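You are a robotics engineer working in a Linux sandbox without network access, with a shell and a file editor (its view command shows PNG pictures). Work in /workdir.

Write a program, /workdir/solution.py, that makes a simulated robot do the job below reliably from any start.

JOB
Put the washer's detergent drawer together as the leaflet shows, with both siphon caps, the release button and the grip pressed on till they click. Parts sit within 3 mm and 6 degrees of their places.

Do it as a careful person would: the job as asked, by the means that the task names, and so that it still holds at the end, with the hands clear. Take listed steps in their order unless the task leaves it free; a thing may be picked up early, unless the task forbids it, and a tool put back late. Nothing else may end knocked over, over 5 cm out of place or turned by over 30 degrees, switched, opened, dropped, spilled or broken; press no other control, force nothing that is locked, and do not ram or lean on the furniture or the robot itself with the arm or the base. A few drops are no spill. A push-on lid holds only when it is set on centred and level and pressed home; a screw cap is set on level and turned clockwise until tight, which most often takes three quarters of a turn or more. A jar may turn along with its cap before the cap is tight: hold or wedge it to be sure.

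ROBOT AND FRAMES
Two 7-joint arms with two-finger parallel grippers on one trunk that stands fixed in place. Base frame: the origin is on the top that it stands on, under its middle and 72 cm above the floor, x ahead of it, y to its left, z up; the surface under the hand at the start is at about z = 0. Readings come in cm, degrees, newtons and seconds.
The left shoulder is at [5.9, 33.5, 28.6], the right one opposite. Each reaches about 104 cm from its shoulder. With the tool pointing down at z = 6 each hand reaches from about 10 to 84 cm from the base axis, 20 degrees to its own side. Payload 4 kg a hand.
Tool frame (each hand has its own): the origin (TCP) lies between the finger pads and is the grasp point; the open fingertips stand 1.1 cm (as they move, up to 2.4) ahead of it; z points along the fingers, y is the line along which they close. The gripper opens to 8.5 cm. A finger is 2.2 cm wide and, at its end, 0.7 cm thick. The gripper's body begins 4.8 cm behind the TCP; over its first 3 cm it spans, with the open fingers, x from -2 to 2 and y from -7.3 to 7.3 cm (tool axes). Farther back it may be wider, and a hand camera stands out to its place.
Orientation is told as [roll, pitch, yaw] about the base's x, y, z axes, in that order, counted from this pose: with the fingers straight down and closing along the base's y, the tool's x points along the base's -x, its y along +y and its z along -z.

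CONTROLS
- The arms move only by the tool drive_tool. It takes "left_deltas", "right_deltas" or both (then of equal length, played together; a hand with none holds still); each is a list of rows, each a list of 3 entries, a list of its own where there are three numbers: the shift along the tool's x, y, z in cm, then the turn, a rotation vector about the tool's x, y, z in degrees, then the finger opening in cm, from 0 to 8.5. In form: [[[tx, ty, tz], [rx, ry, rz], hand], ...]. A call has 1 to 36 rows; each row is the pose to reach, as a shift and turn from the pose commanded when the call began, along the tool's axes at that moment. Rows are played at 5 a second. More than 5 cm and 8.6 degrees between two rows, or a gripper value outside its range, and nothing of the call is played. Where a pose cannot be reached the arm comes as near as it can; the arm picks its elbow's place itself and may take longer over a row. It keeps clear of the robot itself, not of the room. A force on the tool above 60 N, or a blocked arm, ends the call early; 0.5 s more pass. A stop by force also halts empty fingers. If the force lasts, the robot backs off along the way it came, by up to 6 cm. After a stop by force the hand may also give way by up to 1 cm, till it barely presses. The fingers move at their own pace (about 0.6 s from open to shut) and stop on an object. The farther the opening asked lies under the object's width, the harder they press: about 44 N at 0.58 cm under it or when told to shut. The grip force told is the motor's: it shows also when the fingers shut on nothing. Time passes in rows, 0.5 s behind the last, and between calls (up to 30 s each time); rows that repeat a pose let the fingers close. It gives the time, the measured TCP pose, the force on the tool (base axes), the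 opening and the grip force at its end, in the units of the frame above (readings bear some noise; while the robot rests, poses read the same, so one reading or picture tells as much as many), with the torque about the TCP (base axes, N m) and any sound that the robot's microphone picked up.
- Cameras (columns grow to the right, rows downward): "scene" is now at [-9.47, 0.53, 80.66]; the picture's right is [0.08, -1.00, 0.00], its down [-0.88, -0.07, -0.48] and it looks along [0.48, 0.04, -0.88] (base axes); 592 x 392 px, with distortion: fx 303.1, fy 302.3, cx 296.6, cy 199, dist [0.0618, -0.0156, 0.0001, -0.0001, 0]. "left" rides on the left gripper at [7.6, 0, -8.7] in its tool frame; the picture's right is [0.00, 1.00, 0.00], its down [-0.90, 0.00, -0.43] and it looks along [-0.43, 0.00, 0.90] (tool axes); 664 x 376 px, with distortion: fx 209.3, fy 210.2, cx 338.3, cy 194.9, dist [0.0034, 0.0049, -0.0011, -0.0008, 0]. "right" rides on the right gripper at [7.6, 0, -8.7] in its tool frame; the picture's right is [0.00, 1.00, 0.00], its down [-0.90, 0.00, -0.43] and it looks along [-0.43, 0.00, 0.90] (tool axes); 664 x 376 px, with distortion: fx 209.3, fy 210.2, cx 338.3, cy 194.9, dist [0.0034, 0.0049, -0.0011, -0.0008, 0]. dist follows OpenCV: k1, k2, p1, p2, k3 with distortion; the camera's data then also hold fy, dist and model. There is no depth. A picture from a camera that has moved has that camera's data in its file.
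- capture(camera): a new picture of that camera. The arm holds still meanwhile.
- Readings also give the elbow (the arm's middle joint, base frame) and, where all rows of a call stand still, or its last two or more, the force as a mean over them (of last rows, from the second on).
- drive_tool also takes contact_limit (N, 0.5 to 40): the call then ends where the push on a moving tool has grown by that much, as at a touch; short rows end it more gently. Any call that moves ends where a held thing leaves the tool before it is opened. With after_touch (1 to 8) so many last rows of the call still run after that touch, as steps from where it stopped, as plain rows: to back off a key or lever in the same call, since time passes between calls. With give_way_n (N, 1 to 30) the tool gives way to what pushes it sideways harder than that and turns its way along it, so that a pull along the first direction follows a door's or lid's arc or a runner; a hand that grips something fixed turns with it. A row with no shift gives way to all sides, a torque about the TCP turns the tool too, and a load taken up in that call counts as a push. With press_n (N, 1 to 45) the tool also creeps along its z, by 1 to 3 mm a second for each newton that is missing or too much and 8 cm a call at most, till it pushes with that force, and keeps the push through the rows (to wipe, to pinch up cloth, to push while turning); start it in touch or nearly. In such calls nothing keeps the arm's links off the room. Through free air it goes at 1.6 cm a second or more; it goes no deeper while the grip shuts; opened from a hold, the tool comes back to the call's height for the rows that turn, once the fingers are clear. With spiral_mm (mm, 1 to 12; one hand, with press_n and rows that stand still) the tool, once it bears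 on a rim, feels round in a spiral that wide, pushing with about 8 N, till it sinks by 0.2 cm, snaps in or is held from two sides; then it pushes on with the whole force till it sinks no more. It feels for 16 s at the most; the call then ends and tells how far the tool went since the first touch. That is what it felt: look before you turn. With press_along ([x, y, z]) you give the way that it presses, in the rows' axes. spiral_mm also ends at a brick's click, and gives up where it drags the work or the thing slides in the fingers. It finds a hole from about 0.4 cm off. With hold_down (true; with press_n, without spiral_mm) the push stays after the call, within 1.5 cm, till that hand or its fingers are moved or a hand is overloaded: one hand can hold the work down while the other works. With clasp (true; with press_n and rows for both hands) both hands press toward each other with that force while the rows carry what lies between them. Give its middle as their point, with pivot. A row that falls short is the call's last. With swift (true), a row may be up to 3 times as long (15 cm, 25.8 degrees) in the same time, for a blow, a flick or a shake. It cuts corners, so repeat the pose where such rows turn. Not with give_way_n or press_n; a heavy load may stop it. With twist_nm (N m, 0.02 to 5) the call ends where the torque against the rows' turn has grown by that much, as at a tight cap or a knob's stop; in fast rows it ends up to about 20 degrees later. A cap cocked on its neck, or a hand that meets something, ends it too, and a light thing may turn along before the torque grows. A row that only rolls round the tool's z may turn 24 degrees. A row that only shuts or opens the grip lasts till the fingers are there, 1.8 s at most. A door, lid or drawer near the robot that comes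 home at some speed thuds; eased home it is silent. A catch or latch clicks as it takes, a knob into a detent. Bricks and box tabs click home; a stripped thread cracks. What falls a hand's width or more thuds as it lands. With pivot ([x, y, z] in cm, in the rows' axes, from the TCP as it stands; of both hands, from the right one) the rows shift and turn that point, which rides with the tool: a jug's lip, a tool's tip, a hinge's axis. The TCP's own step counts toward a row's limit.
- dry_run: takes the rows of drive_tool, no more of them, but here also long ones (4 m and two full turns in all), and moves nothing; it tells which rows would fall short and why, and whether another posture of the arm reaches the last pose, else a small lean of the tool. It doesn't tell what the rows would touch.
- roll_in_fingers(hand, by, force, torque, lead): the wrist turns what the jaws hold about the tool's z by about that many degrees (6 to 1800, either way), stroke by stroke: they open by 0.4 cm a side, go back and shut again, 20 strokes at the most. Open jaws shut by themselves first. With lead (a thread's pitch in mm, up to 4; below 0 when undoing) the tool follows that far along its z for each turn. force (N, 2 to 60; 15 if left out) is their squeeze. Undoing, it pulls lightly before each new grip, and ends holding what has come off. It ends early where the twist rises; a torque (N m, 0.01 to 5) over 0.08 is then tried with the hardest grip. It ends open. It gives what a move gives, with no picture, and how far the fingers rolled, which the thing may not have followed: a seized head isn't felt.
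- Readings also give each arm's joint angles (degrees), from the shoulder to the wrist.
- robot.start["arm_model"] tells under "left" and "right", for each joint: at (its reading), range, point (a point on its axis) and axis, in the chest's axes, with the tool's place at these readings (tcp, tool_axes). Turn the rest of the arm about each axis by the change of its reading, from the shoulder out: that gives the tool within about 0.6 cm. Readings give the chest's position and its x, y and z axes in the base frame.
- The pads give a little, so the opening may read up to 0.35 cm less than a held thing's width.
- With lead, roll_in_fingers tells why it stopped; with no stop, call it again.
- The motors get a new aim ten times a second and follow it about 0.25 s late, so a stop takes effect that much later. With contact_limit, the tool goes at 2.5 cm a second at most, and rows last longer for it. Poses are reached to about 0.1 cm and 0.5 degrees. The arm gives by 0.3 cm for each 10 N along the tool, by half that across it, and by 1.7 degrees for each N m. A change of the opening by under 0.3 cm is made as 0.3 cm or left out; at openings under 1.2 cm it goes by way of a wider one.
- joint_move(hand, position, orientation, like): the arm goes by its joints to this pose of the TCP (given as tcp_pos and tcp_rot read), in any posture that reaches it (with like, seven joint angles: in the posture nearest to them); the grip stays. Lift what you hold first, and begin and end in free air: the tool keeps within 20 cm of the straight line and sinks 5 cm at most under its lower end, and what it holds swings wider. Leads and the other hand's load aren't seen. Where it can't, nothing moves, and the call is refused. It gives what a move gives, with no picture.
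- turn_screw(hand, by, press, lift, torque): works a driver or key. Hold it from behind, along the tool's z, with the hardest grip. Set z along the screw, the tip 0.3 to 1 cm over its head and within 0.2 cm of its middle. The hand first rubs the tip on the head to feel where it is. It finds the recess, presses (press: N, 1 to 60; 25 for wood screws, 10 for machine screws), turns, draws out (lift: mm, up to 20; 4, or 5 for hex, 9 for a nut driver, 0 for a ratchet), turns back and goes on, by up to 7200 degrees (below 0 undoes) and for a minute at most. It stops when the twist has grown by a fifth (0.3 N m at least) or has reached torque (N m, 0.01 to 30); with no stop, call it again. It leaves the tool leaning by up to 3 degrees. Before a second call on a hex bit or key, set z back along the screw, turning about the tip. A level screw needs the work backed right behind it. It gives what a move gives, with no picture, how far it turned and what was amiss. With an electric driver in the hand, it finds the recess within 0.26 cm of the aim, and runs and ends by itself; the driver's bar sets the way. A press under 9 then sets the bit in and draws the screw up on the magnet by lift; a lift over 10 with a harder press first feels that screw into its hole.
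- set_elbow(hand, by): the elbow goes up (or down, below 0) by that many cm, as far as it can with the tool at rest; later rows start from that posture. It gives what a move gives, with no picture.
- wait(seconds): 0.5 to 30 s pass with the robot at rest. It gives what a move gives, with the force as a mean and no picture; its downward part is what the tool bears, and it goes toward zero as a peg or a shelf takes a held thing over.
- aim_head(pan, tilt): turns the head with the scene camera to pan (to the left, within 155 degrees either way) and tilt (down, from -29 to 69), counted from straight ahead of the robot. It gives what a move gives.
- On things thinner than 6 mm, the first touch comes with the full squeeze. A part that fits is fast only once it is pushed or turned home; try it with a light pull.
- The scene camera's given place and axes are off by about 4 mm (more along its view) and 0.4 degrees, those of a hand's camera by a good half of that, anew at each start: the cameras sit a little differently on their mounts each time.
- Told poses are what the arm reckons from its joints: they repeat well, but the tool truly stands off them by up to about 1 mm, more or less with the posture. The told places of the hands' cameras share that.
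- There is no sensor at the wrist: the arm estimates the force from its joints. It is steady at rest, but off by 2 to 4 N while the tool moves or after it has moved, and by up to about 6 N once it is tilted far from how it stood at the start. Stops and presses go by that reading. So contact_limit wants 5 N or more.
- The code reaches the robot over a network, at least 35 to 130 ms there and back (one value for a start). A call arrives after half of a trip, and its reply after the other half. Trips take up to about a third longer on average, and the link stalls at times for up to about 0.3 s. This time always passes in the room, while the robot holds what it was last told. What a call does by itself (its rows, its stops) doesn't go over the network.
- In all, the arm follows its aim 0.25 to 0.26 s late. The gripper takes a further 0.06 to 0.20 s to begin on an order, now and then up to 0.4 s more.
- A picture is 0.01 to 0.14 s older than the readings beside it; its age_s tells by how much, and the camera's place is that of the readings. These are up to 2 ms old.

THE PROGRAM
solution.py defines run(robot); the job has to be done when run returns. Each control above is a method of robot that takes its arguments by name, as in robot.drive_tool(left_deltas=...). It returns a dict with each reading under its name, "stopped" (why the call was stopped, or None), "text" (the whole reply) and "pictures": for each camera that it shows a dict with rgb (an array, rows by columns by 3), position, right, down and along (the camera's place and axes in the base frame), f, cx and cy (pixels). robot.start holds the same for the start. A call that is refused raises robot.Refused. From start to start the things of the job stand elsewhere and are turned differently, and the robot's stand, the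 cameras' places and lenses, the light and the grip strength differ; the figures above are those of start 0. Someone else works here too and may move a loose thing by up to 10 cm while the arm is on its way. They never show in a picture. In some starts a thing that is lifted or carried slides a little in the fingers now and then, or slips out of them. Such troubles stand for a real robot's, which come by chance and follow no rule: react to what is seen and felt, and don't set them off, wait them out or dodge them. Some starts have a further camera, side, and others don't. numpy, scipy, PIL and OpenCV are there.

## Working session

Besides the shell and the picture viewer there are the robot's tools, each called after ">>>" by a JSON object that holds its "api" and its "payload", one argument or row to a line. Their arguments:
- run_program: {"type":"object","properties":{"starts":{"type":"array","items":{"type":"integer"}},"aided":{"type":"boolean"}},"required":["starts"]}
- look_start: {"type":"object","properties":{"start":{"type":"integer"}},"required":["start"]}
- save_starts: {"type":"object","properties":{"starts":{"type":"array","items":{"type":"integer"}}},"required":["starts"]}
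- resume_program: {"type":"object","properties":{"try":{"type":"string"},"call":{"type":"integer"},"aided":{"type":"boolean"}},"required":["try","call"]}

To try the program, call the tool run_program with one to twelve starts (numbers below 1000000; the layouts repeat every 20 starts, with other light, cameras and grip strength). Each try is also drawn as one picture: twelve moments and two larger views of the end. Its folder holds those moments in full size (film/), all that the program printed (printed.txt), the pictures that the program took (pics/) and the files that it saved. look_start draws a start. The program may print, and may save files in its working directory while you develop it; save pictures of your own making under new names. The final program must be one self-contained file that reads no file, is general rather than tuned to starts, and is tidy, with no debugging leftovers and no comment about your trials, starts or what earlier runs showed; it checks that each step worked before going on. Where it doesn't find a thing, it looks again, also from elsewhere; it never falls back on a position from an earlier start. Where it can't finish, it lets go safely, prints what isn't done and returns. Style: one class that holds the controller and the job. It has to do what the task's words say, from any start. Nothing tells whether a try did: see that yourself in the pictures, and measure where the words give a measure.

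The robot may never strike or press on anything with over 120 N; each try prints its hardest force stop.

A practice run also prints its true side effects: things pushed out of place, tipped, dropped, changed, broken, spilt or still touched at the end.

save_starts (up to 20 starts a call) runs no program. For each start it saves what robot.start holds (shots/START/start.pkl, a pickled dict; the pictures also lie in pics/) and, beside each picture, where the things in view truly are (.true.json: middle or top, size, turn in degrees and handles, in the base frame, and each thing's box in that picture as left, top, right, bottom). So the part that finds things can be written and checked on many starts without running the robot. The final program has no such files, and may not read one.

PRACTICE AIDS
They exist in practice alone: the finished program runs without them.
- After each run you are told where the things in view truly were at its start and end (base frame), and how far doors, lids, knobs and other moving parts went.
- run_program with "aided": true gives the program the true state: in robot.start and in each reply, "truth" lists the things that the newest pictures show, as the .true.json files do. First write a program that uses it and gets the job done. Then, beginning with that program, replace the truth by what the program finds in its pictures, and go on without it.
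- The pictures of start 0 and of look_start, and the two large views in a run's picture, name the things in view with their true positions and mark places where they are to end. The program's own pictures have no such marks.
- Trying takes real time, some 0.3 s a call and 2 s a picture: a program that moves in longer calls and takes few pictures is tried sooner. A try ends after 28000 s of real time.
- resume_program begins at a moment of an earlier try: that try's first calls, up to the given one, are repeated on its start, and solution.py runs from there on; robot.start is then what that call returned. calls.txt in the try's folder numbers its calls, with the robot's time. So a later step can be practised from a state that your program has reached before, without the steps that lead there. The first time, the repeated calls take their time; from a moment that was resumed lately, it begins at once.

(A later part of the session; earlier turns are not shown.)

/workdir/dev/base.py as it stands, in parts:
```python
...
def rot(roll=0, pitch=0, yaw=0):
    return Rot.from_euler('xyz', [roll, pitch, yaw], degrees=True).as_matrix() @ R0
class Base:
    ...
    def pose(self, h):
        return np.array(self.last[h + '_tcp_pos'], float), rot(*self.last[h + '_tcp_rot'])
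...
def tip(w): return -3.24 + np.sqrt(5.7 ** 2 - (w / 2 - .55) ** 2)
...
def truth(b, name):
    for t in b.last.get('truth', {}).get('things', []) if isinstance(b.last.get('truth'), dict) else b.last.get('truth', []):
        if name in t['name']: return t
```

View /workdir/tmp/a.png

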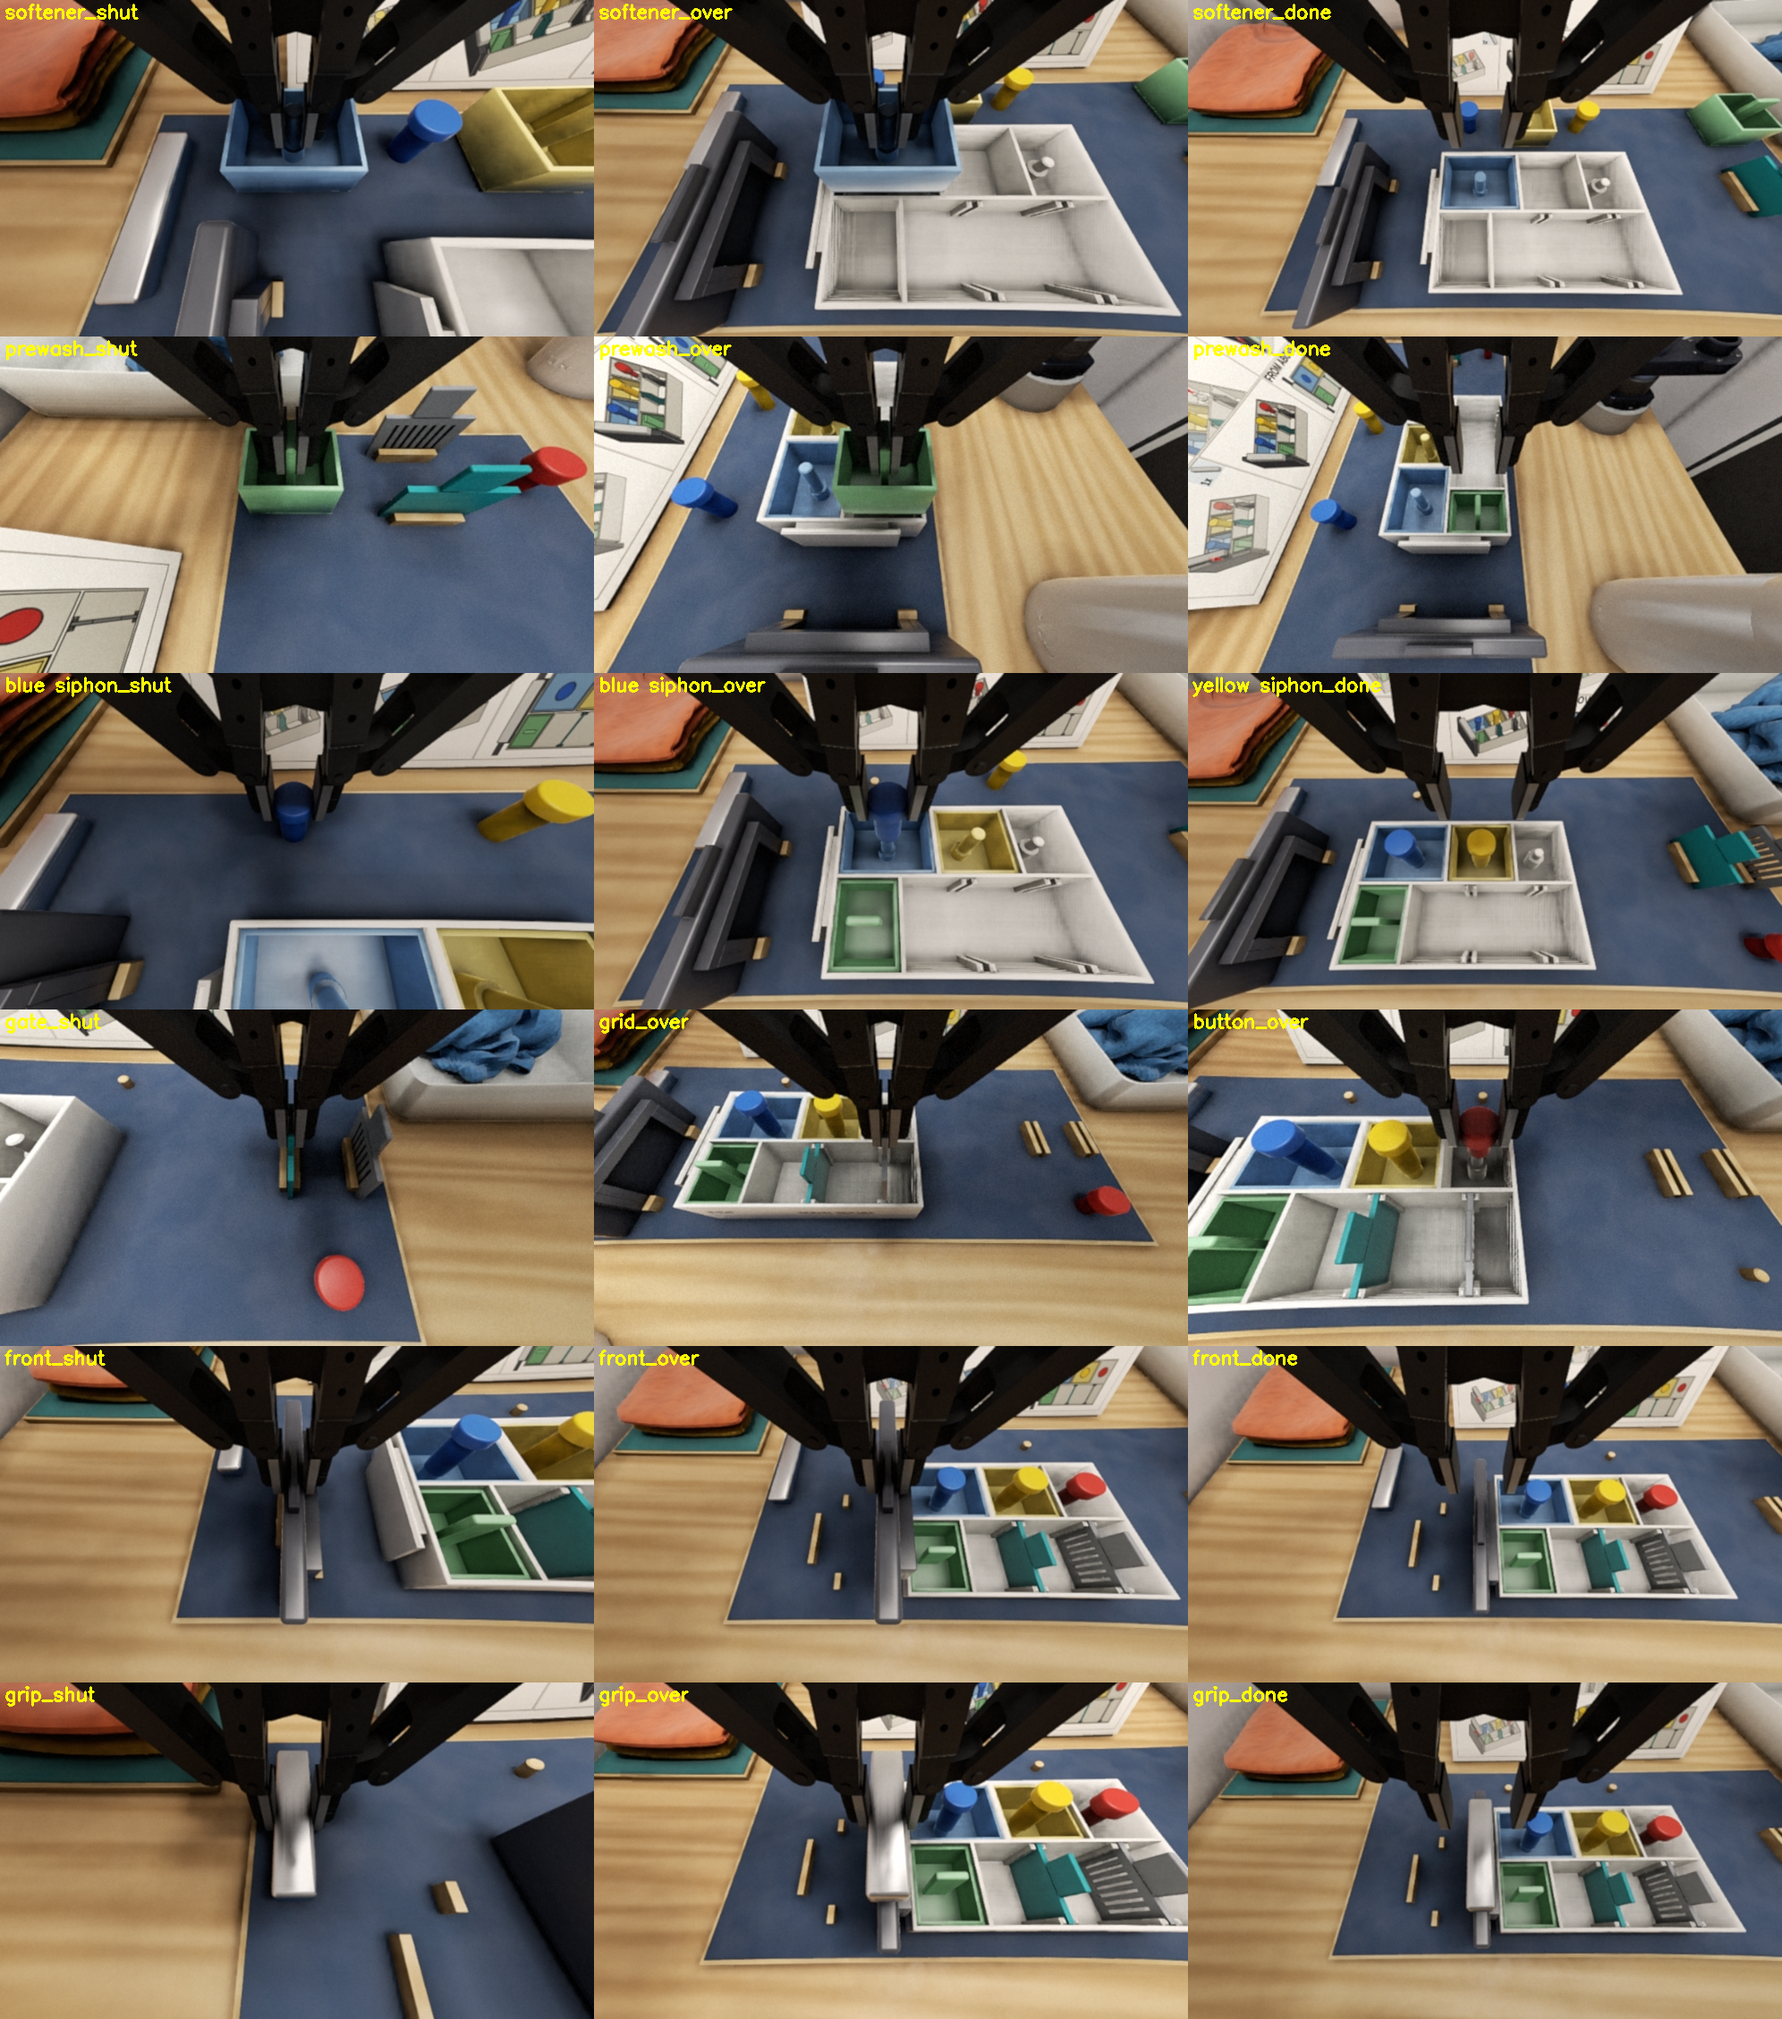

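```bash
cd /workdir; sed -n 135,150p runs/004_start7/calls.txt; cat > dev/e4.py <<'EOF'
class B2(Base):
    held = None
    seen = {}
    def move(self, h, *a, **k):
        self.cmd[h] = self.pose(h)
        r = Base.move(self, h, *a, **k)
        tr = r['truth']['things'] if isinstance(r['truth'], dict) else r['truth']
        for t in tr:
            n = t['name']
            if 'yaw' not in t: continue
            c = np.array(t['centre'], float)
            if self.held and self.held in n:
                p, R = self.pose(self.hand)
                c = R.T @ (c - p); key = n + 'H'
                yaw = t['yaw'] - self.last[self.hand + '_tcp_rot'][2]
            else:
                key = n; yaw = t['yaw']
            v = np.r_[c, yaw, t.get('tilt', 0)]
            if key in self.seen and (np.abs(v - self.seen[key]) > [.25, .25, .25, 2.5, 2.5]).any():
                print('  ##', r['time_s'], key, self.seen[key].round(1), '->', v.round(1), 'w', r[h + '_width'], 'tcp', r[h + '_tcp_pos'])
            self.seen[key] = v
            if key != n: self.seen.pop(n, None)
        if r['stopped'] and 'changed by as much' not in r['stopped']: print('  !!', r['time_s'], r['stopped'], r[h + '_tcp_pos'], r[h + '_elbow'])
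        if 'heard' in r['text']: print('  ', r['time_s'], [l for l in r['text'].split('\n') if 'heard' in l], r.get('heard'))
        return r
def run(robot):
    b = B2(robot)
    print(list(robot.start['pictures']))
    b.move('right', [36, -20, 28], rot())
    def job(h, name, off, ztip, w, pre, dst, dz, yaw=0, press=0, clear=12.5):
        z = ztip + tip(w)
        R = rot(0, 0, yaw)
        p = b.pose(h)[0]; p[2] = max(p[2], 17)
        b.move(h, p)
        src = np.array(truth(b, name)['centre'][:2]) + off
        b.move(h, [*src, 17], R, w=pre)
        src = np.array(truth(b, name)['centre'][:2]) + off
        b.move(h, [*src, 12], R, w=pre)
        b.move(h, [*src, z], R, step=2.5, hold=1, contact_limit=10)
        b.move(h, w=0, hold=3)
        b.held = name; b.hand = h; b.move(h)
        b.move(h, [*src, z + 2], R, step=1)
        b.move(h, [*src, z + 9], R, step=3)
        body = np.array(truth(b, 'dispenser body')['centre'][:2]) - [0, .5]
        b.move(h, [*(body + dst), z + 9], R)
        b.move(h, [*(body + dst), z + clear], R, step=2, hold=1)
        b.move(h, [*(body + dst), z + dz - 0.5], R, step=0.5, contact_limit=7)
        miss = b.pose(h)[0][2] - z - dz
        if press and abs(miss) < .6:
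            b.move(h, hold=12, press_n=press)
        b.held = None
        b.move(h, w=pre, hold=2)
        p = b.pose(h)[0]; p[2] = 17
        b.move(h, p, step=2.5)
        t = truth(b, name)
        print(name, b.last['time_s'], 'miss %.2f' % miss, t['centre'], t['yaw'], t['tilt'])
    Z = np.zeros(2)
    job('left', 'softener', Z, 3.7, 1.1, 2.6, (3.425, 6.425), .4, clear=5.6)
    job('left', 'bleach', Z, 3.7, 1.1, 2.6, (3.425, -1.575), .4, clear=5.6)
    b.move('left', [45, 38, 28])
    job('right', 'prewash', Z, 4.3, .6, 2.2, (-3.425, 8.075), .4, yaw=-90, clear=5.6)
    b.move('right', [33, -15, 22], rot())
    job('left', 'blue siphon', Z, 4.2, 2.8, 4.2, (3.425, 6.425), 2.4, press=30, clear=6.5)
    job('left', 'yellow siphon', Z, 4.2, 2.8, 4.2, (3.425, -1.575), 2.4, press=30, clear=6.5)
    b.move('left', [42, 34, 24])
    job('right', 'gate', Z, 5.75, .4, 2.0, (-3.425, -.5), .4, clear=5.6)
    job('right', 'grid', Z, 5.75, .4, 2.0, (-3.425, -7.5), .4, clear=5.6)
    job('right', 'button', Z, 2.85, 2.8, 4.0, (3.425, -8), 3, press=30, clear=5.4)
    b.move('right', [33, -15, 22], rot())
    job('left', 'front', [0, .5], 6.7, 1.4, 3.0, (0, 12.77), .2, clear=5.6)
    job('left', 'dispenser grip', Z, 1.2, 2.4, 4.0, (0, 12.77), 6.8, press=30, clear=8.3)
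EOF
cat dev/base.py dev/e4.py > solution.py
```

```text
135 171.0 s drive_tool
136 171.3 s capture
137 173.2 s drive_tool
138 176.5 s drive_tool
139 176.6 s capture
140 178.4 s drive_tool
141 180.6 s drive_tool
142 180.7 s capture
143 181.5 s drive_tool
144 183.6 s drive_tool
145 184.4 s drive_tool
146 187.3 s drive_tool
147 190.2 s drive_tool
148 190.3 s capture
149 192.3 s drive_tool
150 192.4 s capture
```

>>> {"api": "run_program", "payload": {
  "starts": [0,1,2,3,4,5],
  "aided": true
}}

```text
start 0: the program crashed; ended at 57 s after 36 calls; force stops 0; side effects: dd prewash is still touched; picture: runs/005_start0/film.png
truly, at the start (base frame, cm): softener insert middle [40.7, 30.5, 3.7], turned -90.0 degrees; bleach insert middle [40.7, 13.0, 3.7], turned -90.0 degrees; prewash insert middle [40.7, -16.5, 4.0], turned -90.0 degrees; liquid gate middle [30.5, -14.0, 4.2], turned -90.0 degrees; outlet grid middle [30.5, -20.0, 4.2], turned -90.0 degrees; dispenser front middle [26.3, 33.0, 4.7], turned -90.0 degrees; blue siphon cap middle [41.0, 21.5, 3.3], turned -90.0 degrees; yellow siphon cap middle [41.0, 4.8, 3.3], turned -90.0 degrees; release button middle [21.5, -17.0, 2.5], turned -90.0 degrees; dispenser grip middle [36.5, 40.0, 1.8], turned -90.0 degrees; detergent drawer leaflet middle [57.5, 12.3, 13.3], turned -89.0 degrees; dispenser body middle [27.0, 14.0, 3.4], turned -90.0 degrees; blue sun tee middle [52.7, -38.1, 3.5], its own corners (two of the hem, then the upper outer ends) [[43.5, -35.9, 0.5], [61.7, -34.0, 0.6], [57.6, -37.5, 0.5], [48.8, -39.3, 0.5]], the middle of its top edge [59.1, -41.1, 1.5], 19% lying open; blue work board middle [31.5, 10.0, 1.1], turned -90.0 degrees; laundry tray middle [52.5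, -37.0, 2.5], turned -180.0 degrees
truly, at the end (base frame, cm): softener insert middle [30.5, 20.0, 4.1], turned -90.0 degrees; bleach insert middle [30.5, 11.9, 4.1], turned -90.0 degrees; prewash insert middle [40.7, -16.5, 13.1], turned -90.0 degrees; liquid gate middle [30.5, -14.0, 4.2], turned -90.0 degrees; outlet grid middle [30.5, -20.0, 4.2], turned -90.0 degrees; dispenser front middle [26.3, 33.0, 4.7], turned -90.0 degrees; blue siphon cap middle [41.0, 21.5, 3.3], turned -90.0 degrees; yellow siphon cap middle [41.0, 4.8, 3.3], turned -90.0 degrees; release button middle [21.5, -17.0, 2.5], turned -90.0 degrees; dispenser grip middle [36.5, 40.0, 1.8], turned -90.0 degrees; blue sun tee middle [52.7, -38.1, 3.5], its own corners (two of the hem, then the upper outer ends) [[43.5, -35.9, 0.5], [61.7, -34.0, 0.6], [57.6, -37.5, 0.5], [48.8, -39.3, 0.5]], the middle of its top edge [59.1, -41.1, 1.5], 19% lying open; laundry tray middle [52.5, -37.0, 2.5], turned -180.0 degrees; folded orange tee middle [53.5, 56.6, 4.0], turned -89.0 degrees; blue work board middle [31.5, 10.0, 1.1], turned -90.0 degrees; folded yellow tee middle [54.5, 57.0, 1.9], turned -91.0 degrees; detergent drawer leaflet middle [57.5, 12.3, 13.3], turned -89.0 degrees
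['scene', 'right', 'left']
softener 21.3 miss 0.07 [30.5, 20.0, 4.1] -90.0 0
bleach 41.1 miss 0.07 [30.5, 11.9, 4.1] -90.0 0
Traceback (most recent call last):
  File "solution.py", line 113, in run
    job('right', 'prewash', Z, 4.3, .6, 2.2, (-3.425, 8.075), .4, yaw=-90, clear=5.6)
    ~~~^^^^^^^^^^^^^^^^^^^^^^^^^^^^^^^^^^^^^^^^^^^^^^^^^^^^^^^^^^^^^^^^^^^^^^^^^^^^^^
  File "solution.py", line 96, in job
    body = np.array(truth(b, 'dispenser body')['centre'][:2]) - [0, .5]
                    ~~~~~~~~~~~~~~~~~~~~~~~~~~^^^^^^^^^^
TypeError: 'NoneType' object is not subscriptable

start 1: the program crashed; ended at 60 s after 36 calls; force stops 0; side effects: dd prewash is still touched; picture: runs/005_start1/film.png
truly, at the start (base frame, cm): softener insert middle [40.7, 30.5, 3.7], turned -90.0 degrees; bleach insert middle [40.7, 13.0, 3.7], turned -90.0 degrees; prewash insert middle [40.7, -16.5, 4.0], turned -90.0 degrees; liquid gate middle [30.5, -14.0, 4.2], turned -90.0 degrees; outlet grid middle [30.5, -20.0, 4.2], turned -90.0 degrees; dispenser front middle [26.3, 33.0, 4.7], turned -90.0 degrees; blue siphon cap middle [41.0, 21.5, 3.3], turned -90.0 degrees; yellow siphon cap middle [41.0, 4.8, 3.3], turned -90.0 degrees; release button middle [21.5, -17.0, 2.5], turned -90.0 degrees; dispenser grip middle [36.5, 40.0, 1.8], turned -90.0 degrees; detergent drawer leaflet middle [57.4, 13.8, 13.3], turned -90.0 degrees; blue sun tee middle [52.7, -38.1, 3.5], its own corners (two of the hem, then the upper outer ends) [[43.5, -35.9, 0.5], [61.7, -34.0, 0.6], [57.6, -37.5, 0.5], [48.8, -39.3, 0.5]], the middle of its top edge [59.1, -41.1, 1.5], 19% lying open; dispenser body middle [27.0, 14.0, 3.4], turned -90.0 degrees; laundry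 tray middle [52.5, -37.0, 2.5], turned -180.0 degrees; blue work board middle [31.5, 10.0, 1.1], turned -90.0 degrees
truly, at the end (base frame, cm): softener insert middle [30.5, 19.9, 4.1], turned -90.0 degrees; bleach insert middle [30.4, 12.0, 4.1], turned -90.0 degrees; prewash insert middle [40.7, -16.5, 13.0], turned -90.0 degrees; liquid gate middle [30.5, -14.0, 4.2], turned -90.0 degrees; outlet grid middle [30.5, -20.0, 4.2], turned -90.0 degrees; dispenser front middle [26.3, 33.0, 4.7], turned -90.0 degrees; blue siphon cap middle [41.0, 21.5, 3.3], turned -90.0 degrees; yellow siphon cap middle [41.0, 4.8, 3.3], turned -90.0 degrees; release button middle [21.5, -17.0, 2.5], turned -90.0 degrees; dispenser grip middle [36.5, 40.0, 1.8], turned -90.0 degrees; blue sun tee middle [52.7, -38.1, 3.5], its own corners (two of the hem, then the upper outer ends) [[43.5, -35.9, 0.5], [61.7, -34.0, 0.6], [57.6, -37.5, 0.5], [48.8, -39.3, 0.5]], the middle of its top edge [59.1, -41.1, 1.5], 19% lying open; laundry tray middle [52.5, -37.0, 2.5], turned -180.0 degrees; folded orange tee middle [53.5, 56.6, 4.0], turned -89.0 degrees; blue work board middle [31.5, 10.0, 1.1], turned -90.0 degrees; detergent drawer leaflet middle [57.4, 13.8, 13.3], turned -90.0 degrees; folded yellow tee middle [54.5, 57.0, 1.9], turned -91.0 degrees
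['scene', 'right', 'left']
softener 23.0 miss -0.05 [30.5, 19.9, 4.1] -90.0 0
bleach 43.4 miss 0.04 [30.4, 12.0, 4.1] -90.0 0
Traceback (most recent call last):
  File "solution.py", line 113, in run
    job('right', 'prewash', Z, 4.3, .6, 2.2, (-3.425, 8.075), .4, yaw=-90, clear=5.6)
    ~~~^^^^^^^^^^^^^^^^^^^^^^^^^^^^^^^^^^^^^^^^^^^^^^^^^^^^^^^^^^^^^^^^^^^^^^^^^^^^^^
  File "solution.py", line 96, in job
    body = np.array(truth(b, 'dispenser body')['centre'][:2]) - [0, .5]
                    ~~~~~~~~~~~~~~~~~~~~~~~~~~^^^^^^^^^^
TypeError: 'NoneType' object is not subscriptable

start 2: the program crashed; ended at 55 s after 36 calls; force stops 0; side effects: dd prewash is still touched; picture: runs/005_start2/film.png
truly, at the start (base frame, cm): softener insert middle [40.7, 30.5, 3.7], turned -90.0 degrees; bleach insert middle [40.7, 13.0, 3.7], turned -90.0 degrees; prewash insert middle [40.7, -16.5, 4.0], turned -90.0 degrees; liquid gate middle [30.5, -14.0, 4.2], turned -90.0 degrees; outlet grid middle [30.5, -20.0, 4.2], turned -90.0 degrees; dispenser front middle [26.3, 33.0, 4.7], turned -90.0 degrees; blue siphon cap middle [41.0, 21.5, 3.3], turned -90.0 degrees; yellow siphon cap middle [41.0, 4.8, 3.3], turned -90.0 degrees; release button middle [21.5, -17.0, 2.5], turned -90.0 degrees; dispenser grip middle [36.5, 40.0, 1.8], turned -90.0 degrees; detergent drawer leaflet middle [57.8, 6.8, 13.3], turned -89.0 degrees; dispenser body middle [27.0, 14.0, 3.4], turned -90.0 degrees; blue work board middle [31.5, 10.0, 1.1], turned -90.0 degrees; blue sun tee middle [52.7, -38.1, 3.5], its own corners (two of the hem, then the upper outer ends) [[43.5, -35.9, 0.5], [61.7, -34.0, 0.6], [57.6, -37.5, 0.5], [48.8, -39.3, 0.5]], the middle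 of its top edge [59.1, -41.1, 1.5], 19% lying open; folded orange tee middle [53.5, 56.6, 4.0], turned -89.0 degrees; laundry tray middle [52.5, -37.0, 2.5], turned -180.0 degrees
truly, at the end (base frame, cm): softener insert middle [30.5, 19.9, 4.1], turned -90.0 degrees; bleach insert middle [30.5, 11.9, 4.1], turned -90.0 degrees; prewash insert middle [40.8, -16.6, 13.1], turned -90.0 degrees; liquid gate middle [30.5, -14.0, 4.2], turned -90.0 degrees; outlet grid middle [30.5, -20.0, 4.2], turned -90.0 degrees; dispenser front middle [26.3, 33.0, 4.7], turned -90.0 degrees; blue siphon cap middle [41.0, 21.5, 3.3], turned -90.0 degrees; yellow siphon cap middle [41.0, 4.8, 3.3], turned -90.0 degrees; release button middle [21.5, -17.0, 2.5], turned -90.0 degrees; dispenser grip middle [36.5, 40.0, 1.8], turned -90.0 degrees; blue sun tee middle [52.7, -38.1, 3.5], its own corners (two of the hem, then the upper outer ends) [[43.5, -35.9, 0.5], [61.7, -34.0, 0.6], [57.6, -37.5, 0.5], [48.8, -39.3, 0.5]], the middle of its top edge [59.1, -41.1, 1.5], 19% lying open; laundry tray middle [52.5, -37.0, 2.5], turned -180.0 degrees; detergent drawer leaflet middle [57.8, 6.8, 13.3], turned -89.0 degrees; folded orange tee middle [53.5, 56.6, 4.0], turned -89.0 degrees; blue work board middle [31.5, 10.0, 1.1], turned -90.0 degrees; folded yellow tee middle [54.5, 57.0, 1.9], turned -91.0 degrees
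['scene', 'right', 'left']
softener 20.9 miss 0.03 [30.5, 20.0, 4.1] -90.0 0
bleach 40.4 miss 0.09 [30.5, 11.9, 4.1] -90.0 0
Traceback (most recent call last):
  File "solution.py", line 113, in run
    job('right', 'prewash', Z, 4.3, .6, 2.2, (-3.425, 8.075), .4, yaw=-90, clear=5.6)
    ~~~^^^^^^^^^^^^^^^^^^^^^^^^^^^^^^^^^^^^^^^^^^^^^^^^^^^^^^^^^^^^^^^^^^^^^^^^^^^^^^
  File "solution.py", line 96, in job
    body = np.array(truth(b, 'dispenser body')['centre'][:2]) - [0, .5]
                    ~~~~~~~~~~~~~~~~~~~~~~~~~~^^^^^^^^^^
TypeError: 'NoneType' object is not subscriptable

start 3: the program crashed; ended at 57 s after 36 calls; force stops 0; side effects: dd prewash is still touched; picture: runs/005_start3/film.png
truly, at the start (base frame, cm): softener insert middle [40.7, 30.5, 3.7], turned -90.0 degrees; bleach insert middle [40.7, 13.0, 3.7], turned -90.0 degrees; prewash insert middle [40.7, -16.5, 4.0], turned -90.0 degrees; liquid gate middle [30.5, -14.0, 4.2], turned -90.0 degrees; outlet grid middle [30.5, -20.0, 4.2], turned -90.0 degrees; dispenser front middle [26.3, 33.0, 4.7], turned -90.0 degrees; blue siphon cap middle [41.0, 21.5, 3.3], turned -90.0 degrees; yellow siphon cap middle [41.0, 4.8, 3.3], turned -90.0 degrees; release button middle [21.5, -17.0, 2.5], turned -90.0 degrees; dispenser grip middle [36.5, 40.0, 1.8], turned -90.0 degrees; detergent drawer leaflet middle [57.6, 17.1, 13.3], turned -91.0 degrees; dispenser body middle [27.0, 14.0, 3.4], turned -90.0 degrees; blue work board middle [31.5, 10.0, 1.1], turned -90.0 degrees; blue sun tee middle [52.7, -38.1, 3.5], its own corners (two of the hem, then the upper outer ends) [[43.5, -35.9, 0.5], [61.7, -34.0, 0.6], [57.6, -37.5, 0.5], [48.8, -39.3, 0.5]], the middle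 of its top edge [59.1, -41.1, 1.5], 19% lying open; laundry tray middle [52.5, -37.0, 2.5], turned -180.0 degrees
truly, at the end (base frame, cm): softener insert middle [30.3, 19.9, 4.1], turned -90.0 degrees; bleach insert middle [30.5, 11.9, 4.1], turned -90.0 degrees; prewash insert middle [40.7, -16.5, 13.0], turned -90.0 degrees; liquid gate middle [30.5, -14.0, 4.2], turned -90.0 degrees; outlet grid middle [30.5, -20.0, 4.2], turned -90.0 degrees; dispenser front middle [26.3, 33.0, 4.7], turned -90.0 degrees; blue siphon cap middle [41.0, 21.5, 3.3], turned -90.0 degrees; yellow siphon cap middle [41.0, 4.8, 3.3], turned -90.0 degrees; release button middle [21.5, -17.0, 2.5], turned -90.0 degrees; dispenser grip middle [36.5, 40.0, 1.8], turned -90.0 degrees; blue sun tee middle [52.7, -38.1, 3.5], its own corners (two of the hem, then the upper outer ends) [[43.5, -35.9, 0.5], [61.7, -34.0, 0.6], [57.6, -37.5, 0.5], [48.8, -39.3, 0.5]], the middle of its top edge [59.1, -41.1, 1.5], 19% lying open; laundry tray middle [52.5, -37.0, 2.5], turned -180.0 degrees; detergent drawer leaflet middle [57.6, 17.1, 13.3], turned -91.0 degrees; folded orange tee middle [53.5, 56.6, 4.0], turned -89.0 degrees; blue work board middle [31.5, 10.0, 1.1], turned -90.0 degrees; folded yellow tee middle [54.5, 57.0, 1.9], turned -91.0 degrees
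['scene', 'right', 'left']
softener 21.7 miss 0.02 [30.3, 19.9, 4.1] -90.0 0
bleach 41.8 miss -0.06 [30.5, 11.9, 4.1] -90.0 0
Traceback (most recent call last):
  File "solution.py", line 113, in run
    job('right', 'prewash', Z, 4.3, .6, 2.2, (-3.425, 8.075), .4, yaw=-90, clear=5.6)
    ~~~^^^^^^^^^^^^^^^^^^^^^^^^^^^^^^^^^^^^^^^^^^^^^^^^^^^^^^^^^^^^^^^^^^^^^^^^^^^^^^
  File "solution.py", line 96, in job
    body = np.array(truth(b, 'dispenser body')['centre'][:2]) - [0, .5]
                    ~~~~~~~~~~~~~~~~~~~~~~~~~~^^^^^^^^^^
TypeError: 'NoneType' object is not subscriptable

start 4: the program crashed; ended at 57 s after 36 calls; force stops 0; side effects: dd prewash is still touched; picture: runs/005_start4/film.png
truly, at the start (base frame, cm): softener insert middle [40.7, 30.5, 3.7], turned -90.0 degrees; bleach insert middle [40.7, 13.0, 3.7], turned -90.0 degrees; prewash insert middle [40.7, -16.5, 4.0], turned -90.0 degrees; liquid gate middle [30.5, -14.0, 4.2], turned -90.0 degrees; outlet grid middle [30.5, -20.0, 4.2], turned -90.0 degrees; dispenser front middle [26.3, 33.0, 4.7], turned -90.0 degrees; blue siphon cap middle [41.0, 21.5, 3.3], turned -90.0 degrees; yellow siphon cap middle [41.0, 4.8, 3.3], turned -90.0 degrees; release button middle [21.5, -17.0, 2.5], turned -90.0 degrees; dispenser grip middle [36.5, 40.0, 1.8], turned -90.0 degrees; detergent drawer leaflet middle [57.5, 5.3, 13.3], turned -90.0 degrees; dispenser body middle [27.0, 14.0, 3.4], turned -90.0 degrees; blue sun tee middle [52.6, -38.2, 3.5], its own corners (two of the hem, then the upper outer ends) [[43.5, -35.9, 0.5], [61.7, -34.0, 0.6], [57.6, -37.5, 0.5], [48.8, -39.4, 0.5]], the middle of its top edge [59.1, -41.2, 1.5], 19% lying open; blue work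 board middle [31.5, 10.0, 1.1], turned -90.0 degrees; folded orange tee middle [53.5, 56.5, 4.0], turned -89.0 degrees; laundry tray middle [52.5, -37.0, 2.5], turned 180.0 degrees
truly, at the end (base frame, cm): softener insert middle [30.5, 19.9, 4.1], turned -90.0 degrees; bleach insert middle [30.4, 11.9, 4.1], turned -90.0 degrees; prewash insert middle [40.7, -16.3, 13.0], turned -90.0 degrees; liquid gate middle [30.5, -14.0, 4.2], turned -90.0 degrees; outlet grid middle [30.5, -20.0, 4.2], turned -90.0 degrees; dispenser front middle [26.3, 33.0, 4.7], turned -90.0 degrees; blue siphon cap middle [41.0, 21.5, 3.3], turned -90.0 degrees; yellow siphon cap middle [41.0, 4.8, 3.3], turned -90.0 degrees; release button middle [21.5, -17.0, 2.5], turned -90.0 degrees; dispenser grip middle [36.5, 40.0, 1.8], turned -90.0 degrees; blue sun tee middle [52.6, -38.2, 3.5], its own corners (two of the hem, then the upper outer ends) [[43.5, -35.9, 0.5], [61.7, -34.0, 0.6], [57.6, -37.5, 0.5], [48.8, -39.4, 0.5]], the middle of its top edge [59.1, -41.2, 1.5], 19% lying open; laundry tray middle [52.5, -37.0, 2.5], turned 180.0 degrees; detergent drawer leaflet middle [57.5, 5.3, 13.3], turned -90.0 degrees; folded orange tee middle [53.5, 56.5, 4.0], turned -89.0 degrees; blue work board middle [31.5, 10.0, 1.1], turned -90.0 degrees; folded yellow tee middle [54.5, 56.9, 1.9], turned -91.0 degrees
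['scene', 'right', 'left']
softener 22.5 miss 0.01 [30.5, 19.9, 4.1] -90.0 0
bleach 41.8 miss 0.10 [30.4, 11.9, 4.1] -90.0 0
Traceback (most recent call last):
  File "solution.py", line 113, in run
    job('right', 'prewash', Z, 4.3, .6, 2.2, (-3.425, 8.075), .4, yaw=-90, clear=5.6)
    ~~~^^^^^^^^^^^^^^^^^^^^^^^^^^^^^^^^^^^^^^^^^^^^^^^^^^^^^^^^^^^^^^^^^^^^^^^^^^^^^^
  File "solution.py", line 96, in job
    body = np.array(truth(b, 'dispenser body')['centre'][:2]) - [0, .5]
                    ~~~~~~~~~~~~~~~~~~~~~~~~~~^^^^^^^^^^
TypeError: 'NoneType' object is not subscriptable

start 5: the program crashed; ended at 58 s after 36 calls; force stops 0; side effects: dd prewash is still touched; picture: runs/005_start5/film.png
truly, at the start (base frame, cm): softener insert middle [40.7, 30.5, 3.7], turned -90.0 degrees; bleach insert middle [40.7, 13.0, 3.7], turned -90.0 degrees; prewash insert middle [40.7, -16.5, 4.0], turned -90.0 degrees; liquid gate middle [30.5, -14.0, 4.2], turned -90.0 degrees; outlet grid middle [30.5, -20.0, 4.2], turned -90.0 degrees; dispenser front middle [26.3, 33.0, 4.7], turned -90.0 degrees; blue siphon cap middle [41.0, 21.5, 3.3], turned -90.0 degrees; yellow siphon cap middle [41.0, 4.8, 3.3], turned -90.0 degrees; release button middle [21.5, -17.0, 2.5], turned -90.0 degrees; dispenser grip middle [36.5, 40.0, 1.8], turned -90.0 degrees; detergent drawer leaflet middle [58.2, 10.9, 13.3], turned -91.0 degrees; dispenser body middle [27.0, 14.0, 3.4], turned -90.0 degrees; blue work board middle [31.5, 10.0, 1.1], turned -90.0 degrees; blue sun tee middle [52.6, -38.2, 3.5], its own corners (two of the hem, then the upper outer ends) [[43.5, -35.9, 0.5], [61.7, -34.0, 0.6], [57.6, -37.5, 0.5], [48.8, -39.4, 0.5]], the middle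 of its top edge [59.1, -41.2, 1.5], 19% lying open; laundry tray middle [52.5, -37.0, 2.5], turned 180.0 degrees
truly, at the end (base frame, cm): softener insert middle [30.4, 19.9, 4.1], turned -90.0 degrees; bleach insert middle [30.5, 12.0, 4.1], turned -89.0 degrees; prewash insert middle [40.7, -16.4, 13.0], turned -90.0 degrees; liquid gate middle [30.5, -14.0, 4.2], turned -90.0 degrees; outlet grid middle [30.5, -20.0, 4.2], turned -90.0 degrees; dispenser front middle [26.3, 33.0, 4.7], turned -90.0 degrees; blue siphon cap middle [41.0, 21.5, 3.3], turned -90.0 degrees; yellow siphon cap middle [41.0, 4.8, 3.3], turned -90.0 degrees; release button middle [21.5, -17.0, 2.5], turned -90.0 degrees; dispenser grip middle [36.5, 40.0, 1.8], turned -90.0 degrees; blue sun tee middle [52.6, -38.2, 3.5], its own corners (two of the hem, then the upper outer ends) [[43.5, -35.9, 0.5], [61.7, -34.0, 0.6], [57.6, -37.5, 0.5], [48.8, -39.4, 0.5]], the middle of its top edge [59.1, -41.2, 1.5], 19% lying open; laundry tray middle [52.5, -37.0, 2.5], turned 180.0 degrees; folded orange tee middle [53.5, 56.5, 4.0], turned -89.0 degrees; blue work board middle [31.5, 10.0, 1.1], turned -90.0 degrees; detergent drawer leaflet middle [58.2, 10.9, 13.3], turned -91.0 degrees; folded yellow tee middle [54.5, 56.9, 1.9], turned -91.0 degrees
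['scene', 'right', 'left']
softener 22.4 miss 0.04 [30.4, 19.9, 4.1] -90.0 0
bleach 42.9 miss 0.04 [30.5, 12.0, 4.1] -89.0 0
Traceback (most recent call last):
  File "solution.py", line 113, in run
    job('right', 'prewash', Z, 4.3, .6, 2.2, (-3.425, 8.075), .4, yaw=-90, clear=5.6)
    ~~~^^^^^^^^^^^^^^^^^^^^^^^^^^^^^^^^^^^^^^^^^^^^^^^^^^^^^^^^^^^^^^^^^^^^^^^^^^^^^^
  File "solution.py", line 96, in job
    body = np.array(truth(b, 'dispenser body')['centre'][:2]) - [0, .5]
                    ~~~~~~~~~~~~~~~~~~~~~~~~~~^^^^^^^^^^
TypeError: 'NoneType' object is not subscriptable
```

```bash
cd /workdir; python3 - <<'EOF'
s=open('dev/e4.py').read()
s=s.replace("class B2","KNOWN = {}\ndef truth(b, name):\n    for n, t in KNOWN.items():\n        if name in n: return t\nclass B2").replace("            n = t['name']\n","            n = t['name']; KNOWN[n] = t\n")
s=s.replace("print(list(robot.start['pictures']))","print(list(robot.start['pictures'])); b.move('left', w=8.5)")
open('dev/e4.py','w').write(s)
EOF
cat dev/base.py dev/e4.py > solution.py
```

```text
(no output)
```

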